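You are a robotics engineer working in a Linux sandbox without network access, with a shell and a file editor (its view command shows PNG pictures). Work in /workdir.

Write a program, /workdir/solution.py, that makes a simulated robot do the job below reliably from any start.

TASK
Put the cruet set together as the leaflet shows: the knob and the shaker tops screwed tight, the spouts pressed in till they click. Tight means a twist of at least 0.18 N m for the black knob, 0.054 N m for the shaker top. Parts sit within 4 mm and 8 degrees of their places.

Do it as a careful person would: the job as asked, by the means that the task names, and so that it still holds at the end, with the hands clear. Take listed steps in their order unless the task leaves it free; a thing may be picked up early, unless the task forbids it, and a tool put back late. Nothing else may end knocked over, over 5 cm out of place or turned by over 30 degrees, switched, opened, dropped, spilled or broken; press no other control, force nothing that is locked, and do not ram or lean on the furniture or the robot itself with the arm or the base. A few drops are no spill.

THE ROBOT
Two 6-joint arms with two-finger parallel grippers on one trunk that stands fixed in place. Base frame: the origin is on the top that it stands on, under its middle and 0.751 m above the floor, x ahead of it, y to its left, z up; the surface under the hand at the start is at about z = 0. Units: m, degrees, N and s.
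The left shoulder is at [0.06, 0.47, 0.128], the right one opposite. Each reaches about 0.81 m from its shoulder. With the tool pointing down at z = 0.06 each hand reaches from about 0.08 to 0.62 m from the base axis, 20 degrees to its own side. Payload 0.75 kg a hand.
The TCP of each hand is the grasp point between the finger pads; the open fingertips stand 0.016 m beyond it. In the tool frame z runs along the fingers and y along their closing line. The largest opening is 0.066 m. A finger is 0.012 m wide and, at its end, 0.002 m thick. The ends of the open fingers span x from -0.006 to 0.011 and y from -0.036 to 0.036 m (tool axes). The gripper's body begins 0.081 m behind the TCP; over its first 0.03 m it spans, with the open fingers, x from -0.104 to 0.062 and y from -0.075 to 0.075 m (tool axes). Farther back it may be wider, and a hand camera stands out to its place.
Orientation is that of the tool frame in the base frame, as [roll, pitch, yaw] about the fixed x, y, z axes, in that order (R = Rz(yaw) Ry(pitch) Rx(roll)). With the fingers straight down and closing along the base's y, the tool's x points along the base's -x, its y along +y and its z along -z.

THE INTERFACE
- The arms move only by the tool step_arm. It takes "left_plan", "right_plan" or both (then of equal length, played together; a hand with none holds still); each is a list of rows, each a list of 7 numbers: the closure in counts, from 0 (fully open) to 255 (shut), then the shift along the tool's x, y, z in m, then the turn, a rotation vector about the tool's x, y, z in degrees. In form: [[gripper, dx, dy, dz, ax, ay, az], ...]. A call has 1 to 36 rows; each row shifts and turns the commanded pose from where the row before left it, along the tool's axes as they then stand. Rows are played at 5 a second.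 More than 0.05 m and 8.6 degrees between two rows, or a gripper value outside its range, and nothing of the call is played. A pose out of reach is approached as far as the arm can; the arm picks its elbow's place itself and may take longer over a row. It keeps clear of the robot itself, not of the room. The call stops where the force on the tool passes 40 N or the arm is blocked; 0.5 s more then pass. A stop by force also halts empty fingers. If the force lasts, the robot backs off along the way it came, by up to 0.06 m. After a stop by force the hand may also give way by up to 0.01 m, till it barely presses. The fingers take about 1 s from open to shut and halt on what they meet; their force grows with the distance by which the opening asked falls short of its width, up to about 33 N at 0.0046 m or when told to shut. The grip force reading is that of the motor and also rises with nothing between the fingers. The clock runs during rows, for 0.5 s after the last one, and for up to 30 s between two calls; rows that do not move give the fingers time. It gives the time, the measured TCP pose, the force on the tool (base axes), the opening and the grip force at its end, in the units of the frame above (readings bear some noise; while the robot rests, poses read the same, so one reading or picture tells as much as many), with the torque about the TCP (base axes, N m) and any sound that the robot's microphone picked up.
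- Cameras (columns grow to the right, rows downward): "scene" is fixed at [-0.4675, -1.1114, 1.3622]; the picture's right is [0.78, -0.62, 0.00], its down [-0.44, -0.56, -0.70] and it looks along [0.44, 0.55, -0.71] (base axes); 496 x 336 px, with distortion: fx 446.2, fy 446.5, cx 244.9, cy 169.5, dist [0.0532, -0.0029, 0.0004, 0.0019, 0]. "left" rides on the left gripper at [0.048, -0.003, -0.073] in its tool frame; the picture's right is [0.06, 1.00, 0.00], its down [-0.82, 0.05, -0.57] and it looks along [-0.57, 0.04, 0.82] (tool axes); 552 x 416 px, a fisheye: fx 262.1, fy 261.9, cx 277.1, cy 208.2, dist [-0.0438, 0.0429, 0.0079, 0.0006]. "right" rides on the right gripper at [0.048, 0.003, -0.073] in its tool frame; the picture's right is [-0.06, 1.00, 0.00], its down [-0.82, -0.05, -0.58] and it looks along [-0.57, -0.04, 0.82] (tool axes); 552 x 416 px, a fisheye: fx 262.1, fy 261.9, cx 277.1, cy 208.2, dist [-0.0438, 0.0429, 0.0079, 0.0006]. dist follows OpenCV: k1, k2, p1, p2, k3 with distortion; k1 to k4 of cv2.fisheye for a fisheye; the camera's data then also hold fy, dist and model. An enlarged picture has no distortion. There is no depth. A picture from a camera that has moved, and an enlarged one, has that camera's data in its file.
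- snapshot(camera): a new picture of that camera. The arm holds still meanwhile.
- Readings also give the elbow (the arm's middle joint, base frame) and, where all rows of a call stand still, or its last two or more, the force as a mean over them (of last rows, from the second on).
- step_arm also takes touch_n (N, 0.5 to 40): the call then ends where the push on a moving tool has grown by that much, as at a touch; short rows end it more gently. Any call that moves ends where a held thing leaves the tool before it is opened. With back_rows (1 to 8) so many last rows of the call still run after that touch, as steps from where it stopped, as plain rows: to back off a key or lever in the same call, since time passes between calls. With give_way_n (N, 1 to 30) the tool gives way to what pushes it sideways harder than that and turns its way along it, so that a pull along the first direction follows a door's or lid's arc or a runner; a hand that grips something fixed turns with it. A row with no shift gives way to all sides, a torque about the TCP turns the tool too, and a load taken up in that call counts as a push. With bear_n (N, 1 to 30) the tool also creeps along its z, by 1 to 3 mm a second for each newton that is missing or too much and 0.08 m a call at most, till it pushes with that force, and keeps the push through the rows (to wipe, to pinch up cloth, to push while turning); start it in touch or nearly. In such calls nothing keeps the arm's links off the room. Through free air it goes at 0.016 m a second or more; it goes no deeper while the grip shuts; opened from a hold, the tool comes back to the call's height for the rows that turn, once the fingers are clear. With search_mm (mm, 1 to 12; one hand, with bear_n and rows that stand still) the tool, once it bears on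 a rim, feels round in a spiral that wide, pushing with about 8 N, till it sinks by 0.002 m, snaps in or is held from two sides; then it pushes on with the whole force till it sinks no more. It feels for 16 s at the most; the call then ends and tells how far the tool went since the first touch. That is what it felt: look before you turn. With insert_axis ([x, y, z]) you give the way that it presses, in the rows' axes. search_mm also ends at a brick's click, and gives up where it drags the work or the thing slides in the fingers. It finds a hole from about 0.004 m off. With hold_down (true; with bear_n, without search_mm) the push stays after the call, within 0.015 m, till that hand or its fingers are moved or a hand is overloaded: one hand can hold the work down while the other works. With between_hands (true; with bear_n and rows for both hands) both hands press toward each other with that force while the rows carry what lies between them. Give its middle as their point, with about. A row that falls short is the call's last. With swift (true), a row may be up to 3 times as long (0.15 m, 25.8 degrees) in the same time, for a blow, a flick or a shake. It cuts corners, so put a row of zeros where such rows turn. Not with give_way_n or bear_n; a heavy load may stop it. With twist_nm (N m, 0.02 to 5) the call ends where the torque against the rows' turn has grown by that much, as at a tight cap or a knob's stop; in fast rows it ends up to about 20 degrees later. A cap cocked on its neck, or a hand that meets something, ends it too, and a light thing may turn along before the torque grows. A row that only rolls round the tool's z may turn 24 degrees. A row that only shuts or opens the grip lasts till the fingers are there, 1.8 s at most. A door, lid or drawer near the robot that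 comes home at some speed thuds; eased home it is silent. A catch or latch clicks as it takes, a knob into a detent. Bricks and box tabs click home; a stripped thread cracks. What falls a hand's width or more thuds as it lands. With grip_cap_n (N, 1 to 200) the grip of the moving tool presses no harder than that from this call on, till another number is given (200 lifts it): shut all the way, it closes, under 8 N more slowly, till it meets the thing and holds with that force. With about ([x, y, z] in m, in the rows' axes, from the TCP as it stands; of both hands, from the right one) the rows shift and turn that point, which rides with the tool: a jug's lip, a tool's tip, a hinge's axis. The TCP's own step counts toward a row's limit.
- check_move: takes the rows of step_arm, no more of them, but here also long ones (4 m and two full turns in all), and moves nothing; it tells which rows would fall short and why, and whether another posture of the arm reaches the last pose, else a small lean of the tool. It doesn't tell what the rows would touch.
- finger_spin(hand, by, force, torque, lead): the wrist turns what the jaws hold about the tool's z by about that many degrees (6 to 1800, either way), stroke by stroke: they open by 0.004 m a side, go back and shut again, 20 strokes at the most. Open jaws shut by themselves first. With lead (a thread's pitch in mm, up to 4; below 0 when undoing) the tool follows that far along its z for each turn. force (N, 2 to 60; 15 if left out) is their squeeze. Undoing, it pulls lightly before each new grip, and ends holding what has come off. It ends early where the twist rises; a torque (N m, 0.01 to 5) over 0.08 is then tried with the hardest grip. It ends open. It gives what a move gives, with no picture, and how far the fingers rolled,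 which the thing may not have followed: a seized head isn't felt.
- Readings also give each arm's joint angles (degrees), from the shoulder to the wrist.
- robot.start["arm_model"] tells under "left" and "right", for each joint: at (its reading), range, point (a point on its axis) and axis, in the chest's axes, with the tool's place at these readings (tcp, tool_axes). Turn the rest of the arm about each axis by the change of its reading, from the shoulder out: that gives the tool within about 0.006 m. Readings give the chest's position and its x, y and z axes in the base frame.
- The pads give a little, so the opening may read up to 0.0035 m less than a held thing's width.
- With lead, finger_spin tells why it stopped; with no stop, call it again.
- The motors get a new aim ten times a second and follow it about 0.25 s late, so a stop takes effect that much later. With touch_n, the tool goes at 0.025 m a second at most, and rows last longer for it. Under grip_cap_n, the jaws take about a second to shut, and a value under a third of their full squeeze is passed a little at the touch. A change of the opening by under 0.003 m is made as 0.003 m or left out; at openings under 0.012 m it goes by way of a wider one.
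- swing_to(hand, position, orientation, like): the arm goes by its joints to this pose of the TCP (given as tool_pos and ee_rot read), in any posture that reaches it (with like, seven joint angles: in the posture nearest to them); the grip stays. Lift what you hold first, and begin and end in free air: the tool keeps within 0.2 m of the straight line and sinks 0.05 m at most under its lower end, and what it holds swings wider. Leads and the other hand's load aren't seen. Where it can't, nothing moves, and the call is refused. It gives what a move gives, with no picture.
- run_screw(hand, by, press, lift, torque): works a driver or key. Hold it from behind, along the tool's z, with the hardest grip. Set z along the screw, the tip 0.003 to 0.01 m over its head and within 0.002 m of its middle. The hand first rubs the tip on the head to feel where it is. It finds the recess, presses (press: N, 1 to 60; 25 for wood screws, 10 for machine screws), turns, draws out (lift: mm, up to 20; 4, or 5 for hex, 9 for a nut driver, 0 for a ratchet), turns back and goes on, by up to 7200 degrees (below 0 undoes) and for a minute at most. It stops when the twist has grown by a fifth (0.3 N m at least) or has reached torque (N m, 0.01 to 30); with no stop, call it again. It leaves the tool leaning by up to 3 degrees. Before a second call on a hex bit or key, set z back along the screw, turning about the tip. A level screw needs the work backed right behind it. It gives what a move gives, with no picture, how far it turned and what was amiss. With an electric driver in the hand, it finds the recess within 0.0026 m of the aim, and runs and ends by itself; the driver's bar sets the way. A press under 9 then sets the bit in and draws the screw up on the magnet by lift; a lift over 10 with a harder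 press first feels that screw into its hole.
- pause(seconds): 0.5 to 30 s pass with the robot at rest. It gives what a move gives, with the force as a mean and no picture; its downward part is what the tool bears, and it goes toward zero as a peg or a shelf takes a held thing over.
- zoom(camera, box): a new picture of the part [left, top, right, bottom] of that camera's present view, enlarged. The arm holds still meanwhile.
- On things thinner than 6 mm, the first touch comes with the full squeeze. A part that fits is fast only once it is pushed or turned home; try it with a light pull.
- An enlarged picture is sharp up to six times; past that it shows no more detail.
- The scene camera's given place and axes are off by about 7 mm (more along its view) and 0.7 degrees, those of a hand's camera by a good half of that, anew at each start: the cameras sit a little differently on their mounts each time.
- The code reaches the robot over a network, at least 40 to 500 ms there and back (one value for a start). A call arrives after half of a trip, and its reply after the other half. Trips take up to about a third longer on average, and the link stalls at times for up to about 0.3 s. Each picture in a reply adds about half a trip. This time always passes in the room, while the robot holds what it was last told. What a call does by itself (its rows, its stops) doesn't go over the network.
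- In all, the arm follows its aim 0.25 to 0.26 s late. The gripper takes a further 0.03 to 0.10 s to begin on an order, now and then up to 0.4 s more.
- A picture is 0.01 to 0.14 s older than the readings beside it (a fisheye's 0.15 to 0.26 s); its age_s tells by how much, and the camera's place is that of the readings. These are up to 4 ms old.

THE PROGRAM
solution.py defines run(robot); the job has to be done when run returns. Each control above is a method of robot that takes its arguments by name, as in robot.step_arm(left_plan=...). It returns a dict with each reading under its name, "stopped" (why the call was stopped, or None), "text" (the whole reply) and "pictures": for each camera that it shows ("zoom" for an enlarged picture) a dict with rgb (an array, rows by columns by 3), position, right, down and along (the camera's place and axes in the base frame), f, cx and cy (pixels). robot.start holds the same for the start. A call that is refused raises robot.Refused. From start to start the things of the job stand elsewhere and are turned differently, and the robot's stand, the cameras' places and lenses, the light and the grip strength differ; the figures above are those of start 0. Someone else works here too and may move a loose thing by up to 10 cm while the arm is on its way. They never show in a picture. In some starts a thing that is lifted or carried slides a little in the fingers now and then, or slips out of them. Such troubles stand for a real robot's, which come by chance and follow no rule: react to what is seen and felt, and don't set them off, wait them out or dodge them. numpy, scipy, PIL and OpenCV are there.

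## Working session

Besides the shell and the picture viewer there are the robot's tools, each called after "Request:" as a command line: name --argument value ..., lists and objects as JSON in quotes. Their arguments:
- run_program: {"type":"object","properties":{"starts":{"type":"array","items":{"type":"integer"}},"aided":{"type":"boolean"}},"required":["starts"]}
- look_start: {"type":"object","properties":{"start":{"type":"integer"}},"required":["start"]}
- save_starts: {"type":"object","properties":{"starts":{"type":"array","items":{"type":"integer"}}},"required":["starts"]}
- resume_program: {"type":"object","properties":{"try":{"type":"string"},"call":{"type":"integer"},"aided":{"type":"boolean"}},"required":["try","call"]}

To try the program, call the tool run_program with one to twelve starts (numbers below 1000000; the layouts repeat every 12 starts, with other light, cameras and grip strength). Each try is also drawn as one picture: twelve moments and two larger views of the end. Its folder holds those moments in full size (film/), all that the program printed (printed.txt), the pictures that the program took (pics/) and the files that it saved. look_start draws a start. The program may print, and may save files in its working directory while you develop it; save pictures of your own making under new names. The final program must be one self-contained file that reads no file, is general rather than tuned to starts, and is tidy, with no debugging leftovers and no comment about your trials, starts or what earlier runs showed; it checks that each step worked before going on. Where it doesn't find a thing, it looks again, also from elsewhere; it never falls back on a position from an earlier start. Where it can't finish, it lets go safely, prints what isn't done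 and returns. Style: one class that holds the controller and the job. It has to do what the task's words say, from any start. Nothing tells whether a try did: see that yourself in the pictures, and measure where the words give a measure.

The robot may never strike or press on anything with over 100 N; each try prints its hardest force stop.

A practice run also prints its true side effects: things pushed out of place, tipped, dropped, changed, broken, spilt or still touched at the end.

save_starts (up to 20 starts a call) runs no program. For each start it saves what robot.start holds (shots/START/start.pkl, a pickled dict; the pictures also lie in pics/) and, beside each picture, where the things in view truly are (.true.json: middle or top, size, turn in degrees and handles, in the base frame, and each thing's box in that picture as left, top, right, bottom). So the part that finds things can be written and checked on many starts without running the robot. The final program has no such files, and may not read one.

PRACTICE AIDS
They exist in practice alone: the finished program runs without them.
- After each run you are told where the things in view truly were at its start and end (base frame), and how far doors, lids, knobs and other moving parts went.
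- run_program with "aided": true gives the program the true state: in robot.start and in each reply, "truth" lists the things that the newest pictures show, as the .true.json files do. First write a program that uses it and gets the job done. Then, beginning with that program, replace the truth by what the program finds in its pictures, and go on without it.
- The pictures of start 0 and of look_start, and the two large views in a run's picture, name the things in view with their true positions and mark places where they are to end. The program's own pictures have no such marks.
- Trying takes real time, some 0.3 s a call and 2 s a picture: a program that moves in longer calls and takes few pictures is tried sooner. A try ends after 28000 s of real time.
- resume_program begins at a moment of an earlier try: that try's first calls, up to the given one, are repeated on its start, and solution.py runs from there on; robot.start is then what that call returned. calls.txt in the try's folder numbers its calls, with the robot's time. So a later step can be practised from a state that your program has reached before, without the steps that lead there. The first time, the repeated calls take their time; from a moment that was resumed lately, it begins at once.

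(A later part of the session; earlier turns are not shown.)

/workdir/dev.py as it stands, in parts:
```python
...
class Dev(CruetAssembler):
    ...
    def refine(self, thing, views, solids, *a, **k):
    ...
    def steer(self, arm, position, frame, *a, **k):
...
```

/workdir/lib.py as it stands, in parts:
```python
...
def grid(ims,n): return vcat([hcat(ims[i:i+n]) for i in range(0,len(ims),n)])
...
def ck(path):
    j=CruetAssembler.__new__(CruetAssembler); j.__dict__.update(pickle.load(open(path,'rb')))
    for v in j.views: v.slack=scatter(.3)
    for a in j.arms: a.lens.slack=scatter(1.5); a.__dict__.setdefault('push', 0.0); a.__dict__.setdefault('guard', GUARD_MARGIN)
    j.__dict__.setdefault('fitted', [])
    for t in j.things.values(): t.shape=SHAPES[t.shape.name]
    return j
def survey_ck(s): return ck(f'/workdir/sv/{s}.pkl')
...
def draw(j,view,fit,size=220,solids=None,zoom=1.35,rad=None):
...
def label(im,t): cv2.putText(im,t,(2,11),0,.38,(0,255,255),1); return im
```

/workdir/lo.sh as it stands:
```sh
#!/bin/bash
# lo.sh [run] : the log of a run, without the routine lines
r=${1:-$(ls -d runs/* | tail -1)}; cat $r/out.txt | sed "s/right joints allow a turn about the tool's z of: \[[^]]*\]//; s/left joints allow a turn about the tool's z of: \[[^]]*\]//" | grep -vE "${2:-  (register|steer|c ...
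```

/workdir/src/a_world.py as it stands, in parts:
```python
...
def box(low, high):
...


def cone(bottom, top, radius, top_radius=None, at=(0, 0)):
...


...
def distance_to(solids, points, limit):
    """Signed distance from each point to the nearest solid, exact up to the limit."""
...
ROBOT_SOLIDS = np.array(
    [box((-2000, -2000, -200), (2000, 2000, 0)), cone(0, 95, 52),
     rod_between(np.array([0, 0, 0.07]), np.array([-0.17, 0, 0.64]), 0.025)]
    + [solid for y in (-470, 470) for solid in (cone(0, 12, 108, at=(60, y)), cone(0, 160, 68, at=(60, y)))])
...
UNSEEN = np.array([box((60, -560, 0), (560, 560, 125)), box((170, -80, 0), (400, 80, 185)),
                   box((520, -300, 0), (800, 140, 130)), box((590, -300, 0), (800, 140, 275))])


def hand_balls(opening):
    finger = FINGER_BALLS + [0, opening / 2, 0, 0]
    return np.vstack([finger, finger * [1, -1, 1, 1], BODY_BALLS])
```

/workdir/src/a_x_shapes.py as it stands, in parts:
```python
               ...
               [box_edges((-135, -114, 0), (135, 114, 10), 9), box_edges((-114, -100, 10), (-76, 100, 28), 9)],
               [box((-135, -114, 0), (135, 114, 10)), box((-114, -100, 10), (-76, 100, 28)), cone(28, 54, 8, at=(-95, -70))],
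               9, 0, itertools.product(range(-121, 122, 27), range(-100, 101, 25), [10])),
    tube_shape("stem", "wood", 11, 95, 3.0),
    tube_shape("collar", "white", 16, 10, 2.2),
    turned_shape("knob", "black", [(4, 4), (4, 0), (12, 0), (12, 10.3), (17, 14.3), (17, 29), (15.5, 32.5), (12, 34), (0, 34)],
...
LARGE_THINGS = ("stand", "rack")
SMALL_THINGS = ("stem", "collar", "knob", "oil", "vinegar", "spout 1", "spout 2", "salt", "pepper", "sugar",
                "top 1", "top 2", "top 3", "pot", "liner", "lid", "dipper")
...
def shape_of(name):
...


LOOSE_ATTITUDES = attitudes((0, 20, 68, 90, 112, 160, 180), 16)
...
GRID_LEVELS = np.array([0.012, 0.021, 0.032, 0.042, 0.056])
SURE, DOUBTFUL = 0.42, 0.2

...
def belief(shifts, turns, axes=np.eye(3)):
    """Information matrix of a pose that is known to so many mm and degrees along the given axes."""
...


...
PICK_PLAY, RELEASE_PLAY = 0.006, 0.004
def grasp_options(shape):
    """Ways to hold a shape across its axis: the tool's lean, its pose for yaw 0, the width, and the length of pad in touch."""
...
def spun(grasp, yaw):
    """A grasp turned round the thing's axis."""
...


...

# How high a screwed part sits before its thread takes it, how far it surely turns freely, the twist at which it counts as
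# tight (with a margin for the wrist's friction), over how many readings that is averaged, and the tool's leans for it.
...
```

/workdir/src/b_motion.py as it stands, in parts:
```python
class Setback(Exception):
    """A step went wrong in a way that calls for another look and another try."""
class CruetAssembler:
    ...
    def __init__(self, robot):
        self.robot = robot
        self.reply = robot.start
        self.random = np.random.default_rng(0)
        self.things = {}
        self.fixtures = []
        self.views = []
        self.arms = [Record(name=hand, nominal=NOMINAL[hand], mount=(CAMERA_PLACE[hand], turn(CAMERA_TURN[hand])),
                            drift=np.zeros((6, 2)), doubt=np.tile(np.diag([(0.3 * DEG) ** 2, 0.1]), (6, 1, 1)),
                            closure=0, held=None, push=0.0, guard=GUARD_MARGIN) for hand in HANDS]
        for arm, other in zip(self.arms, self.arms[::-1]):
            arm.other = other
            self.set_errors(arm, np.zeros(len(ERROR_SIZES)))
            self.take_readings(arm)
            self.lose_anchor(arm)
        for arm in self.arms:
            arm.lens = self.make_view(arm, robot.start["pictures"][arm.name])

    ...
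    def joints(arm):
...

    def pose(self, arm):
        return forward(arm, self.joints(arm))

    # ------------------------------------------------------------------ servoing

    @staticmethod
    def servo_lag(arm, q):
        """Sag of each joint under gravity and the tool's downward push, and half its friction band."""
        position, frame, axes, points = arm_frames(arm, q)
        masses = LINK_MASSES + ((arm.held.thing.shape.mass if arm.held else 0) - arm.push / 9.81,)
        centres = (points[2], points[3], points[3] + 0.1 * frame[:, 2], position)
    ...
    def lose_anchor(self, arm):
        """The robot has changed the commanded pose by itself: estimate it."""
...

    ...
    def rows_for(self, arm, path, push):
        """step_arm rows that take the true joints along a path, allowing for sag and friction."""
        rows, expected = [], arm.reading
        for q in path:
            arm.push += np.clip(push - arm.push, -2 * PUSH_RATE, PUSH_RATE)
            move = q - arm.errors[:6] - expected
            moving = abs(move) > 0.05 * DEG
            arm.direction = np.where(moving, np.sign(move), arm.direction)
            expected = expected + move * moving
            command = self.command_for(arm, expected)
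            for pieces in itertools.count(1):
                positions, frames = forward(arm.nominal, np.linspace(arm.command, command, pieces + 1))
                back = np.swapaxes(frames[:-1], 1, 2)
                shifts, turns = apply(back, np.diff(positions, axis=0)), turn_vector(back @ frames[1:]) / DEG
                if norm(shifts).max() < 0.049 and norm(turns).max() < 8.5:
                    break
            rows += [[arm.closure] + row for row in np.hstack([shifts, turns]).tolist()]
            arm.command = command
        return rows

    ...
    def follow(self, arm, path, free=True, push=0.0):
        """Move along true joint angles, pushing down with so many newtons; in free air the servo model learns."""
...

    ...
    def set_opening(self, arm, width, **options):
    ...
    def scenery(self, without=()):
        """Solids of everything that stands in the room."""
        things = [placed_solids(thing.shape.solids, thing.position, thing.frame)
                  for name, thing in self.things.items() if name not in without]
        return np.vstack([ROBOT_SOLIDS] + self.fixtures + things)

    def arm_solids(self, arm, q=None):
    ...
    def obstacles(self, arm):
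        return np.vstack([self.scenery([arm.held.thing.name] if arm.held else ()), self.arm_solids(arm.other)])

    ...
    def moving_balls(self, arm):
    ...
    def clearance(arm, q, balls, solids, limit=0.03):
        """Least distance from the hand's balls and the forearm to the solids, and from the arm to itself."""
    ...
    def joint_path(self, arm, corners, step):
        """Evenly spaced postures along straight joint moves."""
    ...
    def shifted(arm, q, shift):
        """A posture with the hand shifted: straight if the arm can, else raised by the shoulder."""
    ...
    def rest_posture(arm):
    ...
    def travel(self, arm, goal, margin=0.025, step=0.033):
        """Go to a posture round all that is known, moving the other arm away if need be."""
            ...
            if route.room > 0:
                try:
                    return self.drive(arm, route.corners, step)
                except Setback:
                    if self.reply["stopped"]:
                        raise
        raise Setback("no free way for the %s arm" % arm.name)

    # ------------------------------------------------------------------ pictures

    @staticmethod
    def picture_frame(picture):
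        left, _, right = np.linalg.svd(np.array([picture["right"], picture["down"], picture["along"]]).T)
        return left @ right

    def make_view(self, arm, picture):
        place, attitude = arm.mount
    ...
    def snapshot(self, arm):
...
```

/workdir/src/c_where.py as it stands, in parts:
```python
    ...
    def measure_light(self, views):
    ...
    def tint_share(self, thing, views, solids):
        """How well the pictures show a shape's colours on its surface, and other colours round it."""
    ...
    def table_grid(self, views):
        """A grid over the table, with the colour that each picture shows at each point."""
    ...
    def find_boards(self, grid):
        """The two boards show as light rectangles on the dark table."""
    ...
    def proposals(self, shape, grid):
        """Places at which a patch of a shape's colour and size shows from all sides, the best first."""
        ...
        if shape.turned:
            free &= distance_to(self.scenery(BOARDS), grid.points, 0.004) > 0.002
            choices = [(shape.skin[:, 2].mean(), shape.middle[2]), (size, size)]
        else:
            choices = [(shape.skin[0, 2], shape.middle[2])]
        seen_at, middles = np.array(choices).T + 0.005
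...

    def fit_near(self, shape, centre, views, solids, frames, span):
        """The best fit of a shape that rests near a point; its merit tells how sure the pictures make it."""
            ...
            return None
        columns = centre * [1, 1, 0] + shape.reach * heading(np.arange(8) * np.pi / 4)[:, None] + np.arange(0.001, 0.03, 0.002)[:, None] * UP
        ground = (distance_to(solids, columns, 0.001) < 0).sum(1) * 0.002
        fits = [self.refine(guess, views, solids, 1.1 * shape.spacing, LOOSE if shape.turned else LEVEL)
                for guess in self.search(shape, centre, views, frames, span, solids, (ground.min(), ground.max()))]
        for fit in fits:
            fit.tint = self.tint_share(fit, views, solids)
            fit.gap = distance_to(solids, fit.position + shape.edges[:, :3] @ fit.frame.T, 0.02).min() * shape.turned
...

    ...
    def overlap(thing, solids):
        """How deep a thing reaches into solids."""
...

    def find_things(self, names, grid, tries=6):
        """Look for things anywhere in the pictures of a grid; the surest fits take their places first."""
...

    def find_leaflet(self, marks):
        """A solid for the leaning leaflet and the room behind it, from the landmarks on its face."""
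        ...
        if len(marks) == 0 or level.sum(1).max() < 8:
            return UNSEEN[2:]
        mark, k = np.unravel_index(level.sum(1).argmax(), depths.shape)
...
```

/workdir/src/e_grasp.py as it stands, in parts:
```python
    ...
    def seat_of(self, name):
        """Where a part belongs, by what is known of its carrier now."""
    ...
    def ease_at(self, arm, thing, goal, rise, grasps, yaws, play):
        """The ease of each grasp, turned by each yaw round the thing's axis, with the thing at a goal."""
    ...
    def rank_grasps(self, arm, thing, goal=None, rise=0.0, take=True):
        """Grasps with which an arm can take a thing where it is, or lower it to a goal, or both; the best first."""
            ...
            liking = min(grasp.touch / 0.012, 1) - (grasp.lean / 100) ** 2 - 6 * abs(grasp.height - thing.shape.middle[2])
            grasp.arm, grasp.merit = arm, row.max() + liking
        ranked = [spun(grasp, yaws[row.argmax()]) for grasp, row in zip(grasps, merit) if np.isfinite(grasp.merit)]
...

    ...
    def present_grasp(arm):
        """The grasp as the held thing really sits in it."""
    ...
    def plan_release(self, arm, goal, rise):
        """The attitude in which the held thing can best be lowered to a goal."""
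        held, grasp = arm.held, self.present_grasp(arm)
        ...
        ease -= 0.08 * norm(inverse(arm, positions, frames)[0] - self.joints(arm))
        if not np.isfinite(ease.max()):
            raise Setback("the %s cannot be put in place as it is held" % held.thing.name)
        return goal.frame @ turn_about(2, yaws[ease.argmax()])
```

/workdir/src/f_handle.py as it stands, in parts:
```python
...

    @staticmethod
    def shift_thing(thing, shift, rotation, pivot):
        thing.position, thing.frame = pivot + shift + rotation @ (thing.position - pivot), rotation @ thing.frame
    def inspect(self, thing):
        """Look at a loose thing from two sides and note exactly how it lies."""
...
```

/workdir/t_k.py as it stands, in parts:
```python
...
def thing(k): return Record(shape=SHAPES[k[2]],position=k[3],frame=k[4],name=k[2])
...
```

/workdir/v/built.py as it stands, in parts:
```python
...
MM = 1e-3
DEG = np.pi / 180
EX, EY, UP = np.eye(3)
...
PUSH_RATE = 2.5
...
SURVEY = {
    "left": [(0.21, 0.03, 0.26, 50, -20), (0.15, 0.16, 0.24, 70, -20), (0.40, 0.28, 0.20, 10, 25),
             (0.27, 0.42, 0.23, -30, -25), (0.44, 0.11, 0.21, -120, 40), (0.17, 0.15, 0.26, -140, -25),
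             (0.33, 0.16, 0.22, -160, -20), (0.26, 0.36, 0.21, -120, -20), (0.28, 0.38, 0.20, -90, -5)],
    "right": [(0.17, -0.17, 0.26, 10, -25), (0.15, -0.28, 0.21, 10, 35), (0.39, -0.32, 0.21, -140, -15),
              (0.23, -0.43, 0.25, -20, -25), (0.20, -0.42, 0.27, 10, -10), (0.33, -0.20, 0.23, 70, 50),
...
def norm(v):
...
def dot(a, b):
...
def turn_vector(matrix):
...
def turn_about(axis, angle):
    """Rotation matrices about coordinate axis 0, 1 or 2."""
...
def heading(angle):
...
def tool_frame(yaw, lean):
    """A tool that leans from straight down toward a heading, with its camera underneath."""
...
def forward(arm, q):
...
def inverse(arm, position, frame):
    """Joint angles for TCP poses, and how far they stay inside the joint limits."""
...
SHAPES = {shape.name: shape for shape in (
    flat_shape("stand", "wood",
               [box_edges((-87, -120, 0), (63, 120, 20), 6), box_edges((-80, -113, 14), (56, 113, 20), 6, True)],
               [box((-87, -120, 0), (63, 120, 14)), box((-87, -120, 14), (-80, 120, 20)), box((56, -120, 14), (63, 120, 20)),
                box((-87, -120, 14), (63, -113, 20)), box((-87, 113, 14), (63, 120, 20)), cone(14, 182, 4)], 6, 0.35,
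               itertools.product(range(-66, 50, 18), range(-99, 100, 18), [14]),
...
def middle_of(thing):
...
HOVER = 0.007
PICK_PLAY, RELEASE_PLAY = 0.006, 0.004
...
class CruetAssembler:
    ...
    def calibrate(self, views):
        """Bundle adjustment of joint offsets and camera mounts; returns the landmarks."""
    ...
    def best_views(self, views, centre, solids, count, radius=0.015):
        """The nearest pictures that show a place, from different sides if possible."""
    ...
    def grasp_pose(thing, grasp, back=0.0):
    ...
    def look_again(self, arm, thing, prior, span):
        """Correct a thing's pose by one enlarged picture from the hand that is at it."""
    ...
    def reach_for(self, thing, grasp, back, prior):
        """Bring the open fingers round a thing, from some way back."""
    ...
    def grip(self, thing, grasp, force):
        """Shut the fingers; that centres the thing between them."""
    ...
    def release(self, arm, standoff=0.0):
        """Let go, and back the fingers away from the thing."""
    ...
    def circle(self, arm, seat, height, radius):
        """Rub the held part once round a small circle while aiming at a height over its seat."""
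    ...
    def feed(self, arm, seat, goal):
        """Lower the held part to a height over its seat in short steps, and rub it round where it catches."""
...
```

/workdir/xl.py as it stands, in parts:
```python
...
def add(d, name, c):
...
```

```bash
cd /workdir && ./lo.sh "" "xxx" | grep -A14 "pick pot" | cut -c1-150; cat > t_a.py <<'E'
from lib import *
j=ck('runs/037_start0/ck_0906_pott_held.pkl'); L,R=j.arms; t=j.things['pot']; seat=j.seat_of('pot')
g=j.present_grasp(L); print(g.position/MM, L.grasp.position/MM, turn_vector(g.frame@L.grasp.frame.T)/DEG, g.frame[:,2], L.grasp.frame[:,2])
for a in j.arms:
    print(a.name,[(g.lean,round(g.height/MM),round(g.touch/MM),round(g.merit,2)) for g in j.rank_grasps(a,t,seat,seat.depth+HOVER,take=False)[:14]])
yaws=np.arange(72)*5*DEG
for gg in (g,L.grasp): print(np.round(j.ease_at(L,t,seat,seat.depth+HOVER,[gg],yaws,RELEASE_PLAY)[0][0],2))
E
python3 t_a.py
```

```text
[886 1656s cpu8] pick pot right lean -75 h 17 touch 11 merit 1.15 z [-0.27 -0.01 -0.96]
[889 1664s cpu9]    reach_for pot sup 0.87 n 107 d [ 0.33 -0.75 -0.15] rot [ 0.01 -0.45  0.22] sh [0.] sd [0.43 0.37 0.51]
[890 1665s cpu9]   steer 1 [-1.24  0.27 -1.04]
[891 1667s cpu9]   steer 1 [ 0.82 -0.26  0.14]
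[894 1670s cpu9]    check_grip pot sup 0.86 n 98 d [ 0.02 -0.3  -0.36] rot [ 0.01 -0.42  0.29] sh [0.1] sd [0.4  0.32 0.45]
[894 1670s cpu9]   width 35.0 force 18.9
[894 1670s cpu9]   handover right -75 h 17 -> (0, 48, array([0.2 , 0.08, 0.21]))
[896 1677s cpu9]    check_grip pot sup 0.90 n 98 d [ 0.25  0.03 -0.21] rot [-0.16 -0.03  0.07] sh [0.] sd [0.37 0.34 0.46]
[899 1683s cpu10]    reach_for pot sup 0.92 n 83 d [ 1.89 -0.12  2.46] rot [-0.22  0.23 -0.1 ] sh [0.1] sd [0.45 0.58 0.57]
[900 1685s cpu10]   steer 1 [-0.89  0.26 -0.42]
[901 1686s cpu10]   steer 1 [ 0.36 -0.03 -1.47]
[906 1699s cpu10]    check_grip pot sup 0.92 n 84 d [0.93 0.76 1.26] rot [-0.59  0.51 -0.19] sh [0.2] sd [0.39 0.43 0.41]
[906 1699s cpu10] Traceback (most recent call last):
  File "solution.py", line 2159, in run
    try: body(d)
[ 0.4  -1.27 49.25] [ 0.  0. 53.] [-0.83 -0.09 -0.34] [ 0.   -0.01 -1.  ] [ 0.  0. -1.]
left [(0, 42, 9, np.float64(0.97)), (0, 48, 9, np.float64(0.97)), (30, 48, 10, np.float64(0.68))]
right [(-15, 42, 9, np.float64(1.34)), (30, 48, 10, np.float64(1.33)), (-30, 42, 10, np.float64(1.29)), (-45, 42, 11, np.float64(1.27)), (-15, 48, 9, np.float64(1.26)), (30, 42, 10, np.float64(1.23)), (-30, 48, 8, np.float64(1.21)), (0, 42, 9, np.float64(1.2)), (45, 42, 11, np.float64(1.17)), (0, 48, 9, np.float64(1.16)), (15, 42, 9, np.float64(1.08)), (-60, 42, 10, np.float64(1.05)), (60, 42, 11, np.float64(1.02)), (45, 48, 7, np.float64(1.01))]
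[-inf -inf -inf -inf -inf -inf -inf -inf -inf -inf -inf -inf -inf -inf -inf -inf -inf -inf -inf -inf -inf -inf -inf -inf -inf -inf -inf -inf -inf -inf -inf -inf -inf -inf -inf -inf -inf
 -inf -inf -inf -inf -inf -inf -inf -inf -inf -inf -inf -inf -inf -inf -inf -inf -inf -inf -inf -inf -inf -inf -inf -inf -inf -inf -inf -inf -inf -inf -inf -inf -inf -inf -inf]
[-inf -inf -inf -inf -inf -inf -inf -inf -inf -inf -inf -inf -inf -inf -inf -inf -inf -inf -inf -inf -inf -inf -inf -inf -inf -inf -inf -inf -inf -inf 0.36 0.58 0.75 -inf -inf -inf -inf
 -inf -inf -inf -inf -inf 0.37 -inf -inf -inf -inf -inf -inf -inf -inf -inf -inf -inf -inf -inf -inf -inf -inf -inf -inf -inf -inf -inf -inf -inf -inf -inf -inf -inf -inf -inf]
```

```bash
cd /workdir && cat > t_a.py <<'E'
from lib import *
ims=[]
for s in range(12):
    j=survey_ck(s); m=j.marks; im=np.zeros((330,210,3),np.uint8)+30
    def px(p): return (int((p[0]+.15)*200),int((0.82-p[1])*200))
    cv2.rectangle(im,px((0.04,.58)),px((.56,-.58)),(90,90,90),1)
    for y in (-.47,.47): cv2.circle(im,px((.06,y)),20,(90,90,90),1)
    for p in m[np.argsort(m[:,2])]:
        if p[2]>.012: cv2.circle(im,px(p),1,(0,255,0) if p[2]<.06 else (0,255,255) if p[2]<.13 else (0,0,255),-1)
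    ims.append(label(im,str(s)))
cv2.imwrite('v/a.png',grid(ims,6))
ims=[cv2.resize(cv2.imread(f'shots/{s}/pics/000_scene.png'),None,fx=.65,fy=.65,interpolation=cv2.INTER_AREA) for s in range(12)]
cv2.imwrite('v/b.jpg',grid(ims,4))
E
python3 t_a.py
```

```text
(no output)
```

View /workdir/v/a.png

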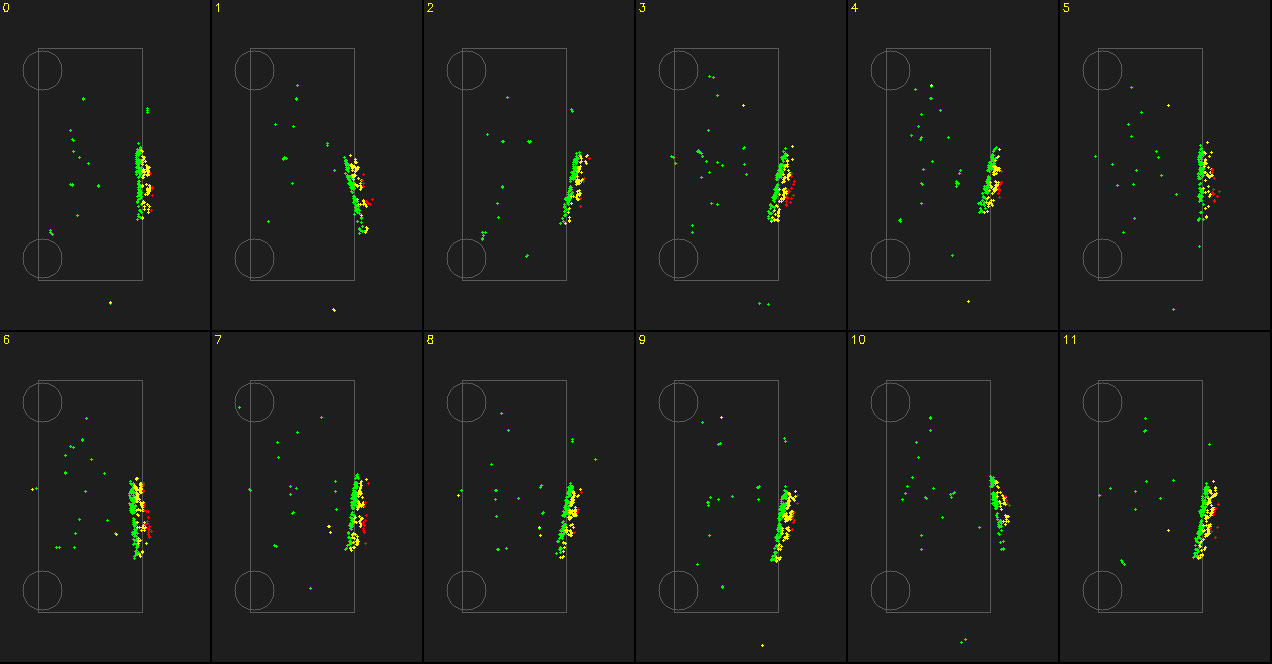

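View /workdir/v/b.jpg

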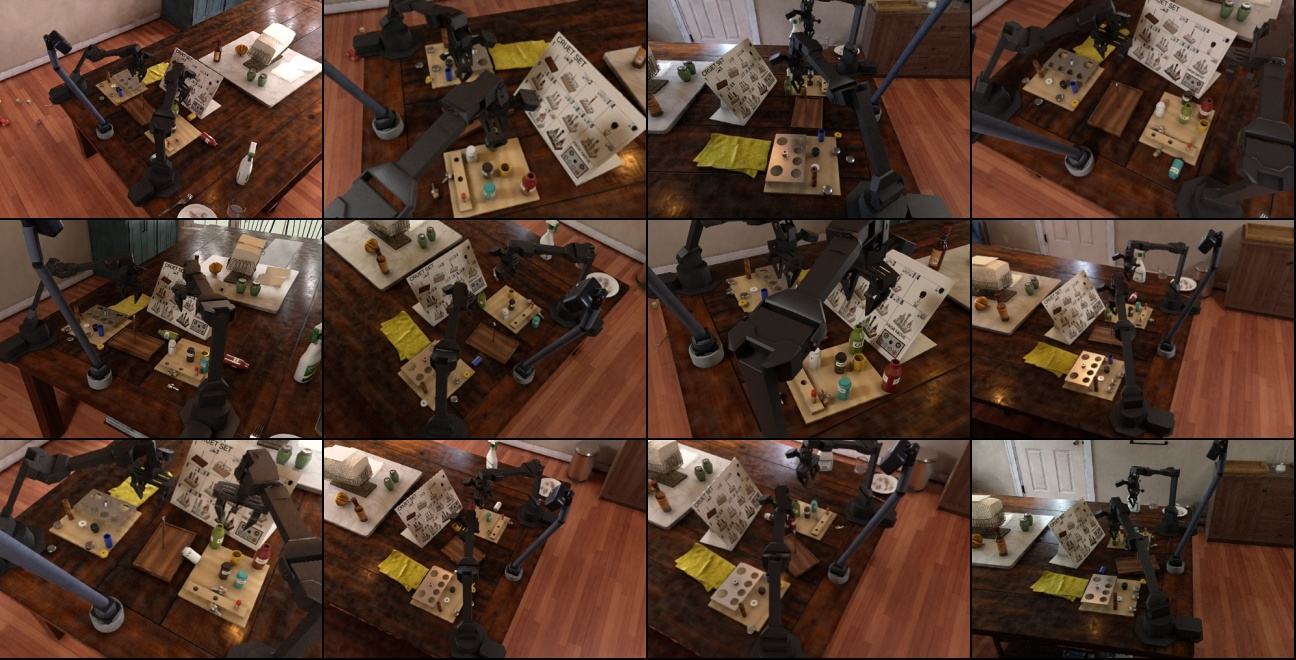

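```bash
cd /workdir && cp -r src src_bak1 && cat > src/g_screw.py <<'E'

    # ------------------------------------------------------------------ screwing

    def stroke_room(self, part, grasp):
        """For a grasp turned clockwise in steps of 5 degrees: how far it can go on turning the part from there."""
        close = Record(**{**vars(grasp), "retreat": 0.002})
        ease, positions, frames = (row[0] for row in self.ease_at(grasp.arm, part, part, 0, [close], CLOCKWISE, RELEASE_PLAY))
        q = inverse(grasp.arm, positions, frames)[0]
        good = (np.minimum(ease, np.roll(ease, -1)) > 0.3) & (abs(np.roll(q, -1, 0) - q).max(1) < 25 * DEG)
        return np.array([np.argmin(np.r_[np.roll(good, -k), False]) for k in range(len(good))]) * 5 * DEG

    def plan_strokes(self, part):
        """The grasp, at the start of its stroke, that turns a part farthest."""
        plans = []
        for arm, grasp in itertools.product(self.arms, grasp_options(part.shape)):
            if grasp.lean in THREADS[part.shape.name].leans and grasp.touch >= 0.009 and grasp.height > 0.006:
                grasp.arm = arm
                entry = self.ease_at(arm, part, part, 0, [grasp], CLOCKWISE, PICK_PLAY)[0][0]
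                room = self.stroke_room(part, grasp) * np.isfinite(entry)
                grasp.stroke = room.max()
                grasp.merit = min(grasp.stroke, 300 * DEG) + 40 * min(grasp.touch, 0.012) + self.whim()
                plans += [spun(grasp, CLOCKWISE[room.argmax()])] * bool(grasp.stroke > 40 * DEG)
        if not plans:
            raise Setback("there is no room to turn the %s" % part.name)
        return max(plans, key=lambda grasp: grasp.merit)

    def begin_stroke(self, arm):
        position, frame = self.pose(arm)
        return Record(arm=arm, axis=arm.held.thing.position, position=position, frame=frame, angle=0.0)

    def swing(self, stroke, angle, push=0.0):
        """Take the hand round the stroke's upright axis to a clockwise angle; returns the twist that the wrist then exerts."""
        arm = stroke.arm
        spins = turn_about(2, -np.linspace(stroke.angle, angle, int(abs(angle - stroke.angle) / (8 * DEG)) + 2)[1:])
        path = inverse(arm, stroke.axis + spins @ (stroke.position - stroke.axis), spins @ stroke.frame)[0]
        self.follow(arm, path, free=not arm.held, push=push)
        stroke.angle = angle
        return -np.dot(self.reply[arm.name + "_ft_torque"], self.pose(arm)[1][:, 2])

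    def tighten(self, stroke, limit, thread, idle):
        """Turn in short steps while pressing down, so that what is below holds still; tells whether the twist is reached."""
        twists = [0.0] * thread.readings
        self.swing(stroke, stroke.angle, thread.push)
        while stroke.angle < limit - 4 * DEG:
            angle = min(stroke.angle + (22 if twists[-1] < 0.08 else 10) * DEG, limit)
            twists = twists[1:] + [self.swing(stroke, angle, thread.push) - idle]
            if np.mean(twists) >= thread.twist:
                return True
        return False

    def start_thread(self, arm, seat):
        """Set the held part on its thread and give it a first turn; returns the angle."""
        part = arm.held.thing
        start = THREADS[part.shape.name].start
        self.feed(arm, seat, start)
        self.circle(arm, seat, start - 2.5 * MM, MM)
        upright = Record(name=part.name, shape=part.shape, position=part.position, frame=seat.frame)
        stroke, angle = self.begin_stroke(arm), self.stroke_room(upright, self.present_grasp(arm))[0] - 5 * DEG
        if angle > 10 * DEG:
            self.swing(stroke, angle, LIGHT_PUSH)
            self.swing(stroke, angle)
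        self.release(arm)
        return stroke.angle

    def screw_tight(self, part, free_turn):
        """Turn a part that sits on its thread stroke by stroke until it is tight; it surely turns freely by the given angle."""
        thread, turned, idle = THREADS[part.shape.name], 0.0, [0.0]
        part.frame = np.eye(3)
        grasp = self.plan_strokes(part)
        arm = grasp.arm
        self.reach_for(part, grasp, grasp.retreat, belief(2, 0.2))
        while True:
            self.grip(part, grasp, HARD_GRIP)
            stroke, free = self.begin_stroke(arm), np.clip(free_turn - turned, 0, grasp.stroke)
            for angle in np.linspace(0, free, int(np.ceil(free / (90 * DEG))) + 1)[1:]:
                idle.append(self.swing(stroke, angle, LIGHT_PUSH))
            tight = free < grasp.stroke - 25 * DEG and self.tighten(stroke, grasp.stroke, thread, np.median(idle))
            turned += stroke.angle
            self.swing(stroke, stroke.angle)
            if tight or turned > thread.full_turn + 700 * DEG:
                break
            arm.held, part.position, part.frame = None, np.r_[stroke.axis[:2], part.position[2]], np.eye(3)
            self.set_opening(arm, grasp.width + 2 * RELEASE_PLAY)
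            self.swing(stroke, 0.0)
            self.look_again(arm, part, belief(1.5, 0.1), 0.004)
            self.steer(arm, *self.grasp_pose(part, grasp), 1.5 * MM)
        self.release(arm)
        if not tight:
            raise Setback("the %s does not get tight" % part.name)
E
python3 - <<'E'
p='src/a_x_shapes.py'; s=open(p).read()
a=s.index("# How high a screwed part sits")
s=s[:a]+'''# A thread: how high the part sits before it takes, how far it surely turns freely and how far in all, the push and the
# twist (with a margin for the wrist's friction) for tightening, over how many readings that is averaged, and the tool's leans.
THREADS = {"knob": Record(start=0.007, free_turn=1500 * DEG, full_turn=2200 * DEG, push=12, twist=0.29, readings=1, leans=(0,)),
           "top": Record(start=0.0065, free_turn=640 * DEG, full_turn=800 * DEG, push=18, twist=0.1, readings=4,
                         leans=(-30, -15, 15, 30))}
CLOCKWISE = -np.arange(72) * 5 * DEG
LIGHT_PUSH = 3
STANDOFF = 0.03
CLOSE_MERIT = 0.35
GRIP_FORCE, HARD_GRIP = 22, 200
# Where the stand is put for the work: both hands reach all of it there.
WORK_PLACE = np.array([0.265, 0.005, 0.0])
ATTEMPTS = 6
'''
open(p,'w').write(s)

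p='src/a_world.py'; s=open(p).read()
s=s.replace('''def hand_balls(opening):''','''# What lies round the work area is never looked at.
SURROUNDS = np.array([box((-300, -1200, 0), (1200, -630, 300)), box((-300, 630, 0), (1200, 1200, 300)),
                      box((700, -700, 0), (1200, 700, 300))])


def hand_balls(opening):''').replace("(800, 140, 275))])\n\n\n# What lies","(800, 140, 275))])\n# What lies")
open(p,'w').write(s)

p='src/b_motion.py'; s=open(p).read()
s=s.replace('''        self.fixtures = []
        self.views = []
''','''        self.fitted = []
        self.fixtures = SURROUNDS
        self.unseen = UNSEEN
        self.setbacks = 0
''')
s=s.replace('''        rows, expected = [], arm.reading
        for q in path:''','''        rows, expected = [], arm.reading
        for q in [path[0]] * int(max(push - arm.push, (arm.push - push) / 2) / PUSH_RATE) + list(path):''')
s=s.replace("return np.vstack([ROBOT_SOLIDS] + self.fixtures + things)","return np.vstack([ROBOT_SOLIDS, self.fixtures] + things)")
s=s.replace('''        return np.vstack([self.scenery([arm.held.thing.name] if arm.held else ()), self.arm_solids(arm.other)])''',
'''        return np.vstack([self.scenery([arm.held.thing.name] if arm.held else ()), self.unseen, self.arm_solids(arm.other)])''')
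s=s.replace('''    def pose(self, arm):
        return forward(arm, self.joints(arm))
''','''    def pose(self, arm):
        return forward(arm, self.joints(arm))

    def holder_of(self, thing):
        return next((arm for arm in self.arms if arm.held and arm.held.thing is thing), None)

    def whim(self):
        """A random bonus that makes a plan come out differently after a setback."""
        return self.random.normal(0, 0.15 * min(self.setbacks, 3))
''')
s=s.replace('''    # ------------------------------------------------------------------ pictures
''','''    def withdraw(self, arm):
        """Lift a hand out of the things on the table."""
        lift = 0.19 - self.pose(arm)[0][2]
        if lift > 0.02:
            self.travel(arm, self.shifted(arm, self.joints(arm), lift * UP), step=0.02)

    # ------------------------------------------------------------------ pictures
''')
open(p,'w').write(s)

p='src/e_grasp.py'; s=open(p).read()
s=s.replace("grasp.arm, grasp.merit = arm, row.max() + liking","grasp.arm, grasp.merit = arm, row.max() + liking + self.whim()")
s=s.replace('''        """The attitude in which the held thing can best be lowered to a goal."""''','''        """The attitude in which the held thing can best be lowered to a goal, or None."""''')
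s=s.replace('''        if not np.isfinite(ease.max()):
            raise Setback("the %s cannot be put in place as it is held" % held.thing.name)
        return goal.frame @ turn_about(2, yaws[ease.argmax()])''','''        return goal.frame @ turn_about(2, yaws[ease.argmax()]) if np.isfinite(ease.max()) else None''')
open(p,'w').write(s)
E
grep -n "fixtures\|self.views" src/*.py
```

```text
src/b_motion.py:16:        self.fixtures = SURROUNDS
src/b_motion.py:198:        return np.vstack([ROBOT_SOLIDS, self.fixtures] + things)
src/c_where.py:88:        free = distance_to(np.vstack([ROBOT_SOLIDS[1:]] + self.fixtures), grid.points * [1, 1, 0.5], 0.02) > 0.015
src/d_survey.py:4:        self.fixtures = [UNSEEN]
src/d_survey.py:13:                self.views.append(self.snapshot(arm))
src/d_survey.py:15:        return self.calibrate(self.views)
```

```bash
cd /workdir && cat > t_a.py <<'E'
from lib import *
ims=[]
for s in (0,6,9):
    j=ck(f'sv/{s}_inv.pkl'); b=j.things['holder board']; t=Record(name='dipper',shape=SHAPES['dipper'],position=b.position+b.frame@np.array([-95,-70,28])*MM,frame=np.eye(3))
    ims+=[draw(j,v,t,240,ROBOT_SOLIDS,2.) for v in j.best_views(j.views,middle_of(t)+.02*UP,ROBOT_SOLIDS,5)]
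cv2.imwrite('v/a.jpg',grid(ims,5))
E
sed -i "s/j.__dict__.setdefault('fitted', \[\])/j.__dict__.setdefault('fitted', []); j.__dict__.setdefault('setbacks', 0); j.__dict__.setdefault('unseen', UNSEEN[:0]); j.fixtures=np.vstack(j.fixtures) if len(j.fixtures) else SURROUNDS; j.__dict__.setdefault('views', [])/" lib.py; python3 t_a.py
```

```text
(no output)
```

View /workdir/v/a.jpg

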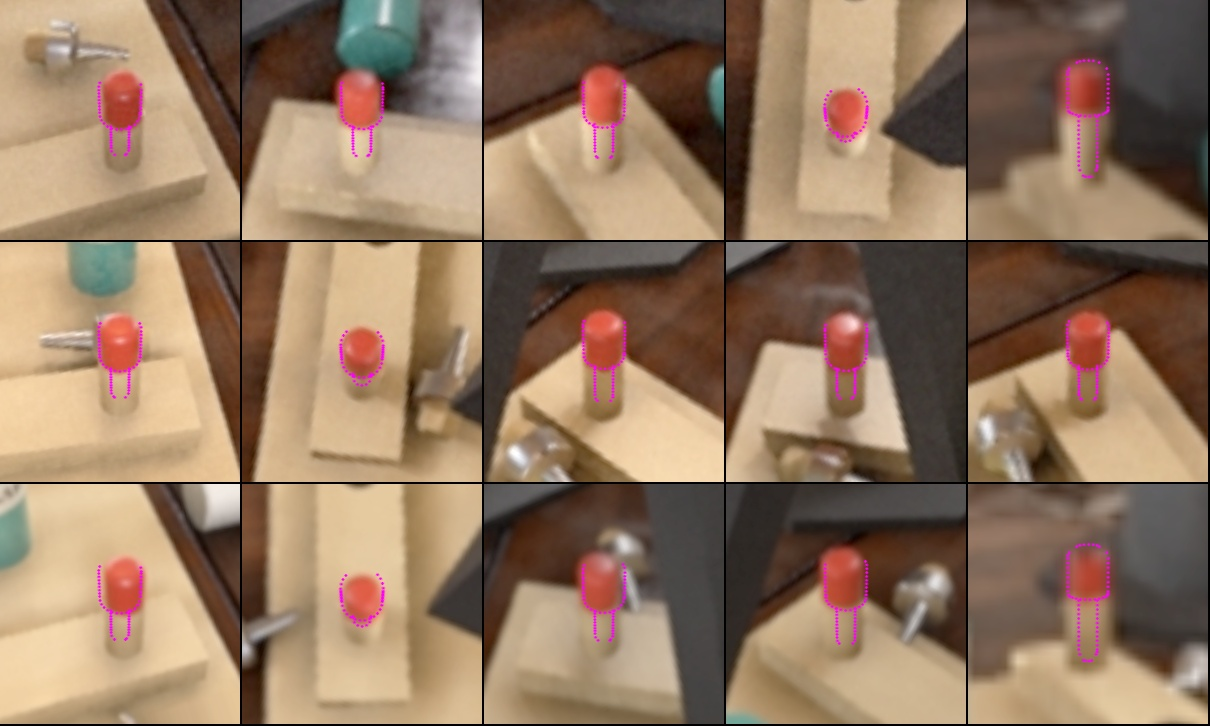

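```bash
cd /workdir && python3 - <<'E'
p='src/a_x_shapes.py'; s=open(p).read()
s=s.replace('''               [box((-135, -114, 0), (135, 114, 10)), box((-114, -100, 10), (-76, 100, 28)), cone(28, 54, 8, at=(-95, -70))],
''','''               [box((-135, -114, 0), (135, 114, 10)), box((-114, -100, 10), (-76, 100, 28)),
                box((-102, -77, 28), (-99, -63, 54)), box((-91, -77, 28), (-88, -63, 54)),
                box((-99, -77, 28), (-91, -74, 54)), box((-99, -66, 28), (-91, -63, 54))],
''')
s=s.replace("SURE, DOUBTFUL = 0.42, 0.2","SURE, DOUBTFUL = 0.45, 0.12\nSOCKET_FLOOR = 0.028")
open(p,'w').write(s)

p='src/c_where.py'; s=open(p).read()
s=s.replace("np.vstack([ROBOT_SOLIDS[1:]] + self.fixtures)","np.vstack([ROBOT_SOLIDS[1:], self.fixtures])")
s=s.replace('''            choices = [(shape.skin[:, 2].mean(), shape.middle[2]), (size, size)]
''','''            choices = [(shape.skin[:, 2].mean(), shape.middle[2]), (size, size)]
            choices += [np.add(choices[0], SOCKET_FLOOR - 0.005)] * (shape.name == "dipper")
''')
a=s.index("        columns = centre * [1, 1, 0]"); b=s.index("        fits = [self.refine(guess")
s=s[:a]+'''        levels = np.arange(-0.001, max(centre[2], 0.02), 0.002)
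        columns = centre * [1, 1, 0] + np.multiply.outer((0.3, 1), shape.reach * heading(np.arange(8) * np.pi / 4)).reshape(-1, 1, 3)
        ground = ((distance_to(solids, columns + levels[:, None] * UP, 0.001) < 0) * (levels + 0.001)).max(1)
'''+s[b:]
a=s.index("        for fit in fits:\n            fit.tint"); b=s.index("    @staticmethod\n    def overlap")
s=s[:a]+'''        best = max(fits, key=lambda fit: self.judge(fit, views, solids))
        if shape.turned:
            other = Record(shape=shape, position=best.position, frame=best.frame)
            self.turn_over(other)
            other = self.refine(other, views, solids, 1.1 * shape.spacing)
            best, other = sorted((best, other), key=lambda fit: -self.judge(fit, views, solids))
            best.lead = best.merit - other.merit
        return best

    def judge(self, fit, views, solids):
        """Give a fit its merit, by outline, colour and contact with the ground."""
        shape = fit.shape
        gap = distance_to(solids, fit.position + shape.edges[:, :3] @ fit.frame.T, 0.02).min() * shape.turned
        coverage = min(1.0, fit.sightings / min(2.5, 0.7 * len(views)))
        fit.merit = fit.support * np.sqrt(self.tint_share(fit, views, solids) * coverage) / (1 + (gap / 0.007) ** 2)
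        return fit.merit

'''+s[b:]
a=s.index("    def find_things"); b=s.index("    def find_leaflet")
s=s[:a]+'''    def candidates(self, shape, wanted, grid, sure):
        """Fits of a shape at the likeliest places, until enough of them are sure."""
        views, solids, found = [entry[0] for entry in grid.seen], self.scenery(), []
        frames = LOOSE_ATTITUDES if shape.turned else turn_about(2, np.arange(0, 360, 4) * DEG)
        for place in itertools.islice(self.proposals(shape, grid), 6 + 3 * wanted if shape.turned else 4):
            if any(fit.merit > SURE and norm(middle_of(fit) - place) < shape.reach for fit in found):
                continue
            fit = self.fit_near(shape, place, views, solids, frames, max(0.011, 0.4 * shape.reach))
            found += [fit] if fit else []
            if sum(fit.merit > sure for fit in found) >= wanted + (shape.name in ("spout", "top")):
                break
        return found

    def find_things(self, names, grid, sure):
        """Look for things anywhere in a grid's pictures; the best fits take their places first, unsure ones after a close look."""
        shapes, refuted = [shape_of(name).name for name in names], []
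        fits = [fit for kind in dict.fromkeys(shapes) for fit in self.candidates(SHAPES[kind], shapes.count(kind), grid, sure)]
        for fit in sorted(fits, key=lambda fit: -fit.merit):
            fit.name = next((name for name in names if shape_of(name) is fit.shape and name not in self.things), None)
            tried = any(shape is fit.shape and norm(middle_of(fit) - place) < 0.008 for shape, place in refuted)
            if fit.name and fit.merit > DOUBTFUL and not tried and self.overlap(fit, self.scenery()) < 0.007:
                self.things[fit.name] = fit
                if fit.merit < sure and not self.inspect(fit):
                    refuted.append((fit.shape, middle_of(self.things.pop(fit.name))))

'''+s[b:]
s=s.replace("return UNSEEN[2:]","return UNSEEN[2:]")
open(p,'w').write(s)

open('src/d_survey.py','w').write('''
    def look_round(self, arm, jitter):
        """Wide pictures of an arm's half of the table from all round."""
        views = []
        self.withdraw(arm)
        for pose in SURVEY[arm.name]:
            *position, yaw, lean = pose + jitter * self.random.normal(0, (0.02, 0.02, 0.005, 12, 4))
            goal, slack = inverse(arm, np.array(position), tool_frame(yaw * DEG, lean * DEG))
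            if slack > 0 and self.clearance(arm, goal, self.moving_balls(arm), self.obstacles(arm)) > 0.015:
                self.travel(arm, goal, 0.035)
                views.append(self.snapshot(arm))
        self.travel(arm, self.rest_posture(arm), 0.035)
        return views

    def missing(self, names=LARGE_THINGS + SMALL_THINGS):
        return [name for name in names if name not in self.things]

    def take_stock(self, grid, sure):
        for names in (LARGE_THINGS, SMALL_THINGS):
            self.find_things(self.missing(names), grid, sure)
            self.unseen = UNSEEN[:bool(self.missing()) + bool(self.missing(["stand"]))]

    def survey(self):
        """Photograph the table from all round, calibrate both arms on the pictures and find what is there."""
        for arm in self.arms:
            start = self.joints(arm)
            self.follow(arm, self.joint_path(arm, [start, self.shifted(arm, start, 0.06 * UP)], 0.03))
            self.lose_anchor(arm)
        self.travel(self.arms[1], self.rest_posture(self.arms[1]), 0.035)
        views = [view for arm in self.arms for view in self.look_round(arm, 0)]
        self.fixtures = np.vstack([SURROUNDS, self.find_leaflet(self.calibrate(views))])
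        self.unseen = UNSEEN[:2]
        self.measure_light(views)
        grid = self.table_grid(views)
        self.find_boards(grid)
        self.take_stock(grid, SURE)

    def search_for(self, name, near):
        """Look for a thing that has gone, first on the side where it was; other loose things that have moved are found too."""
        self.things.pop(name, None)
        views, order = [], sorted(self.arms, key=lambda arm: norm(near - arm.shoulder))
        for arm in self.arms:
            self.withdraw(arm)
        for round_, arm in enumerate(order * 2):
            self.unseen = UNSEEN[:1 + bool(self.missing(["stand"]))]
            views += self.look_round(arm, round_ // 2 + (self.setbacks > 1))
            for thing in [thing for thing in self.things.values() if thing.name in SMALL_THINGS and thing.name not in self.fitted]:
                solids = self.scenery([thing.name])
                best = self.best_views(views, middle_of(thing), solids, 4)
                if len(best) > 2 and norm(best[1].centre - thing.position) < 0.4 and \\
                        self.judge(self.refine(thing, best, solids, 2 * MM, belief(3, 5)), best, solids) < DOUBTFUL:
                    del self.things[thing.name]
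            self.take_stock(self.table_grid(views), 1.0)
            if name in self.things:
                self.unseen = UNSEEN[:0]
                return
        raise Setback("the %s is nowhere to be seen" % name)
''')
E
sed -n 1,60p src/f_handle.py | head -5
```

```text
    # ------------------------------------------------------------------ looking closely

    def nearer_arm(self, point):
        free = [arm for arm in self.arms if not arm.held]
```

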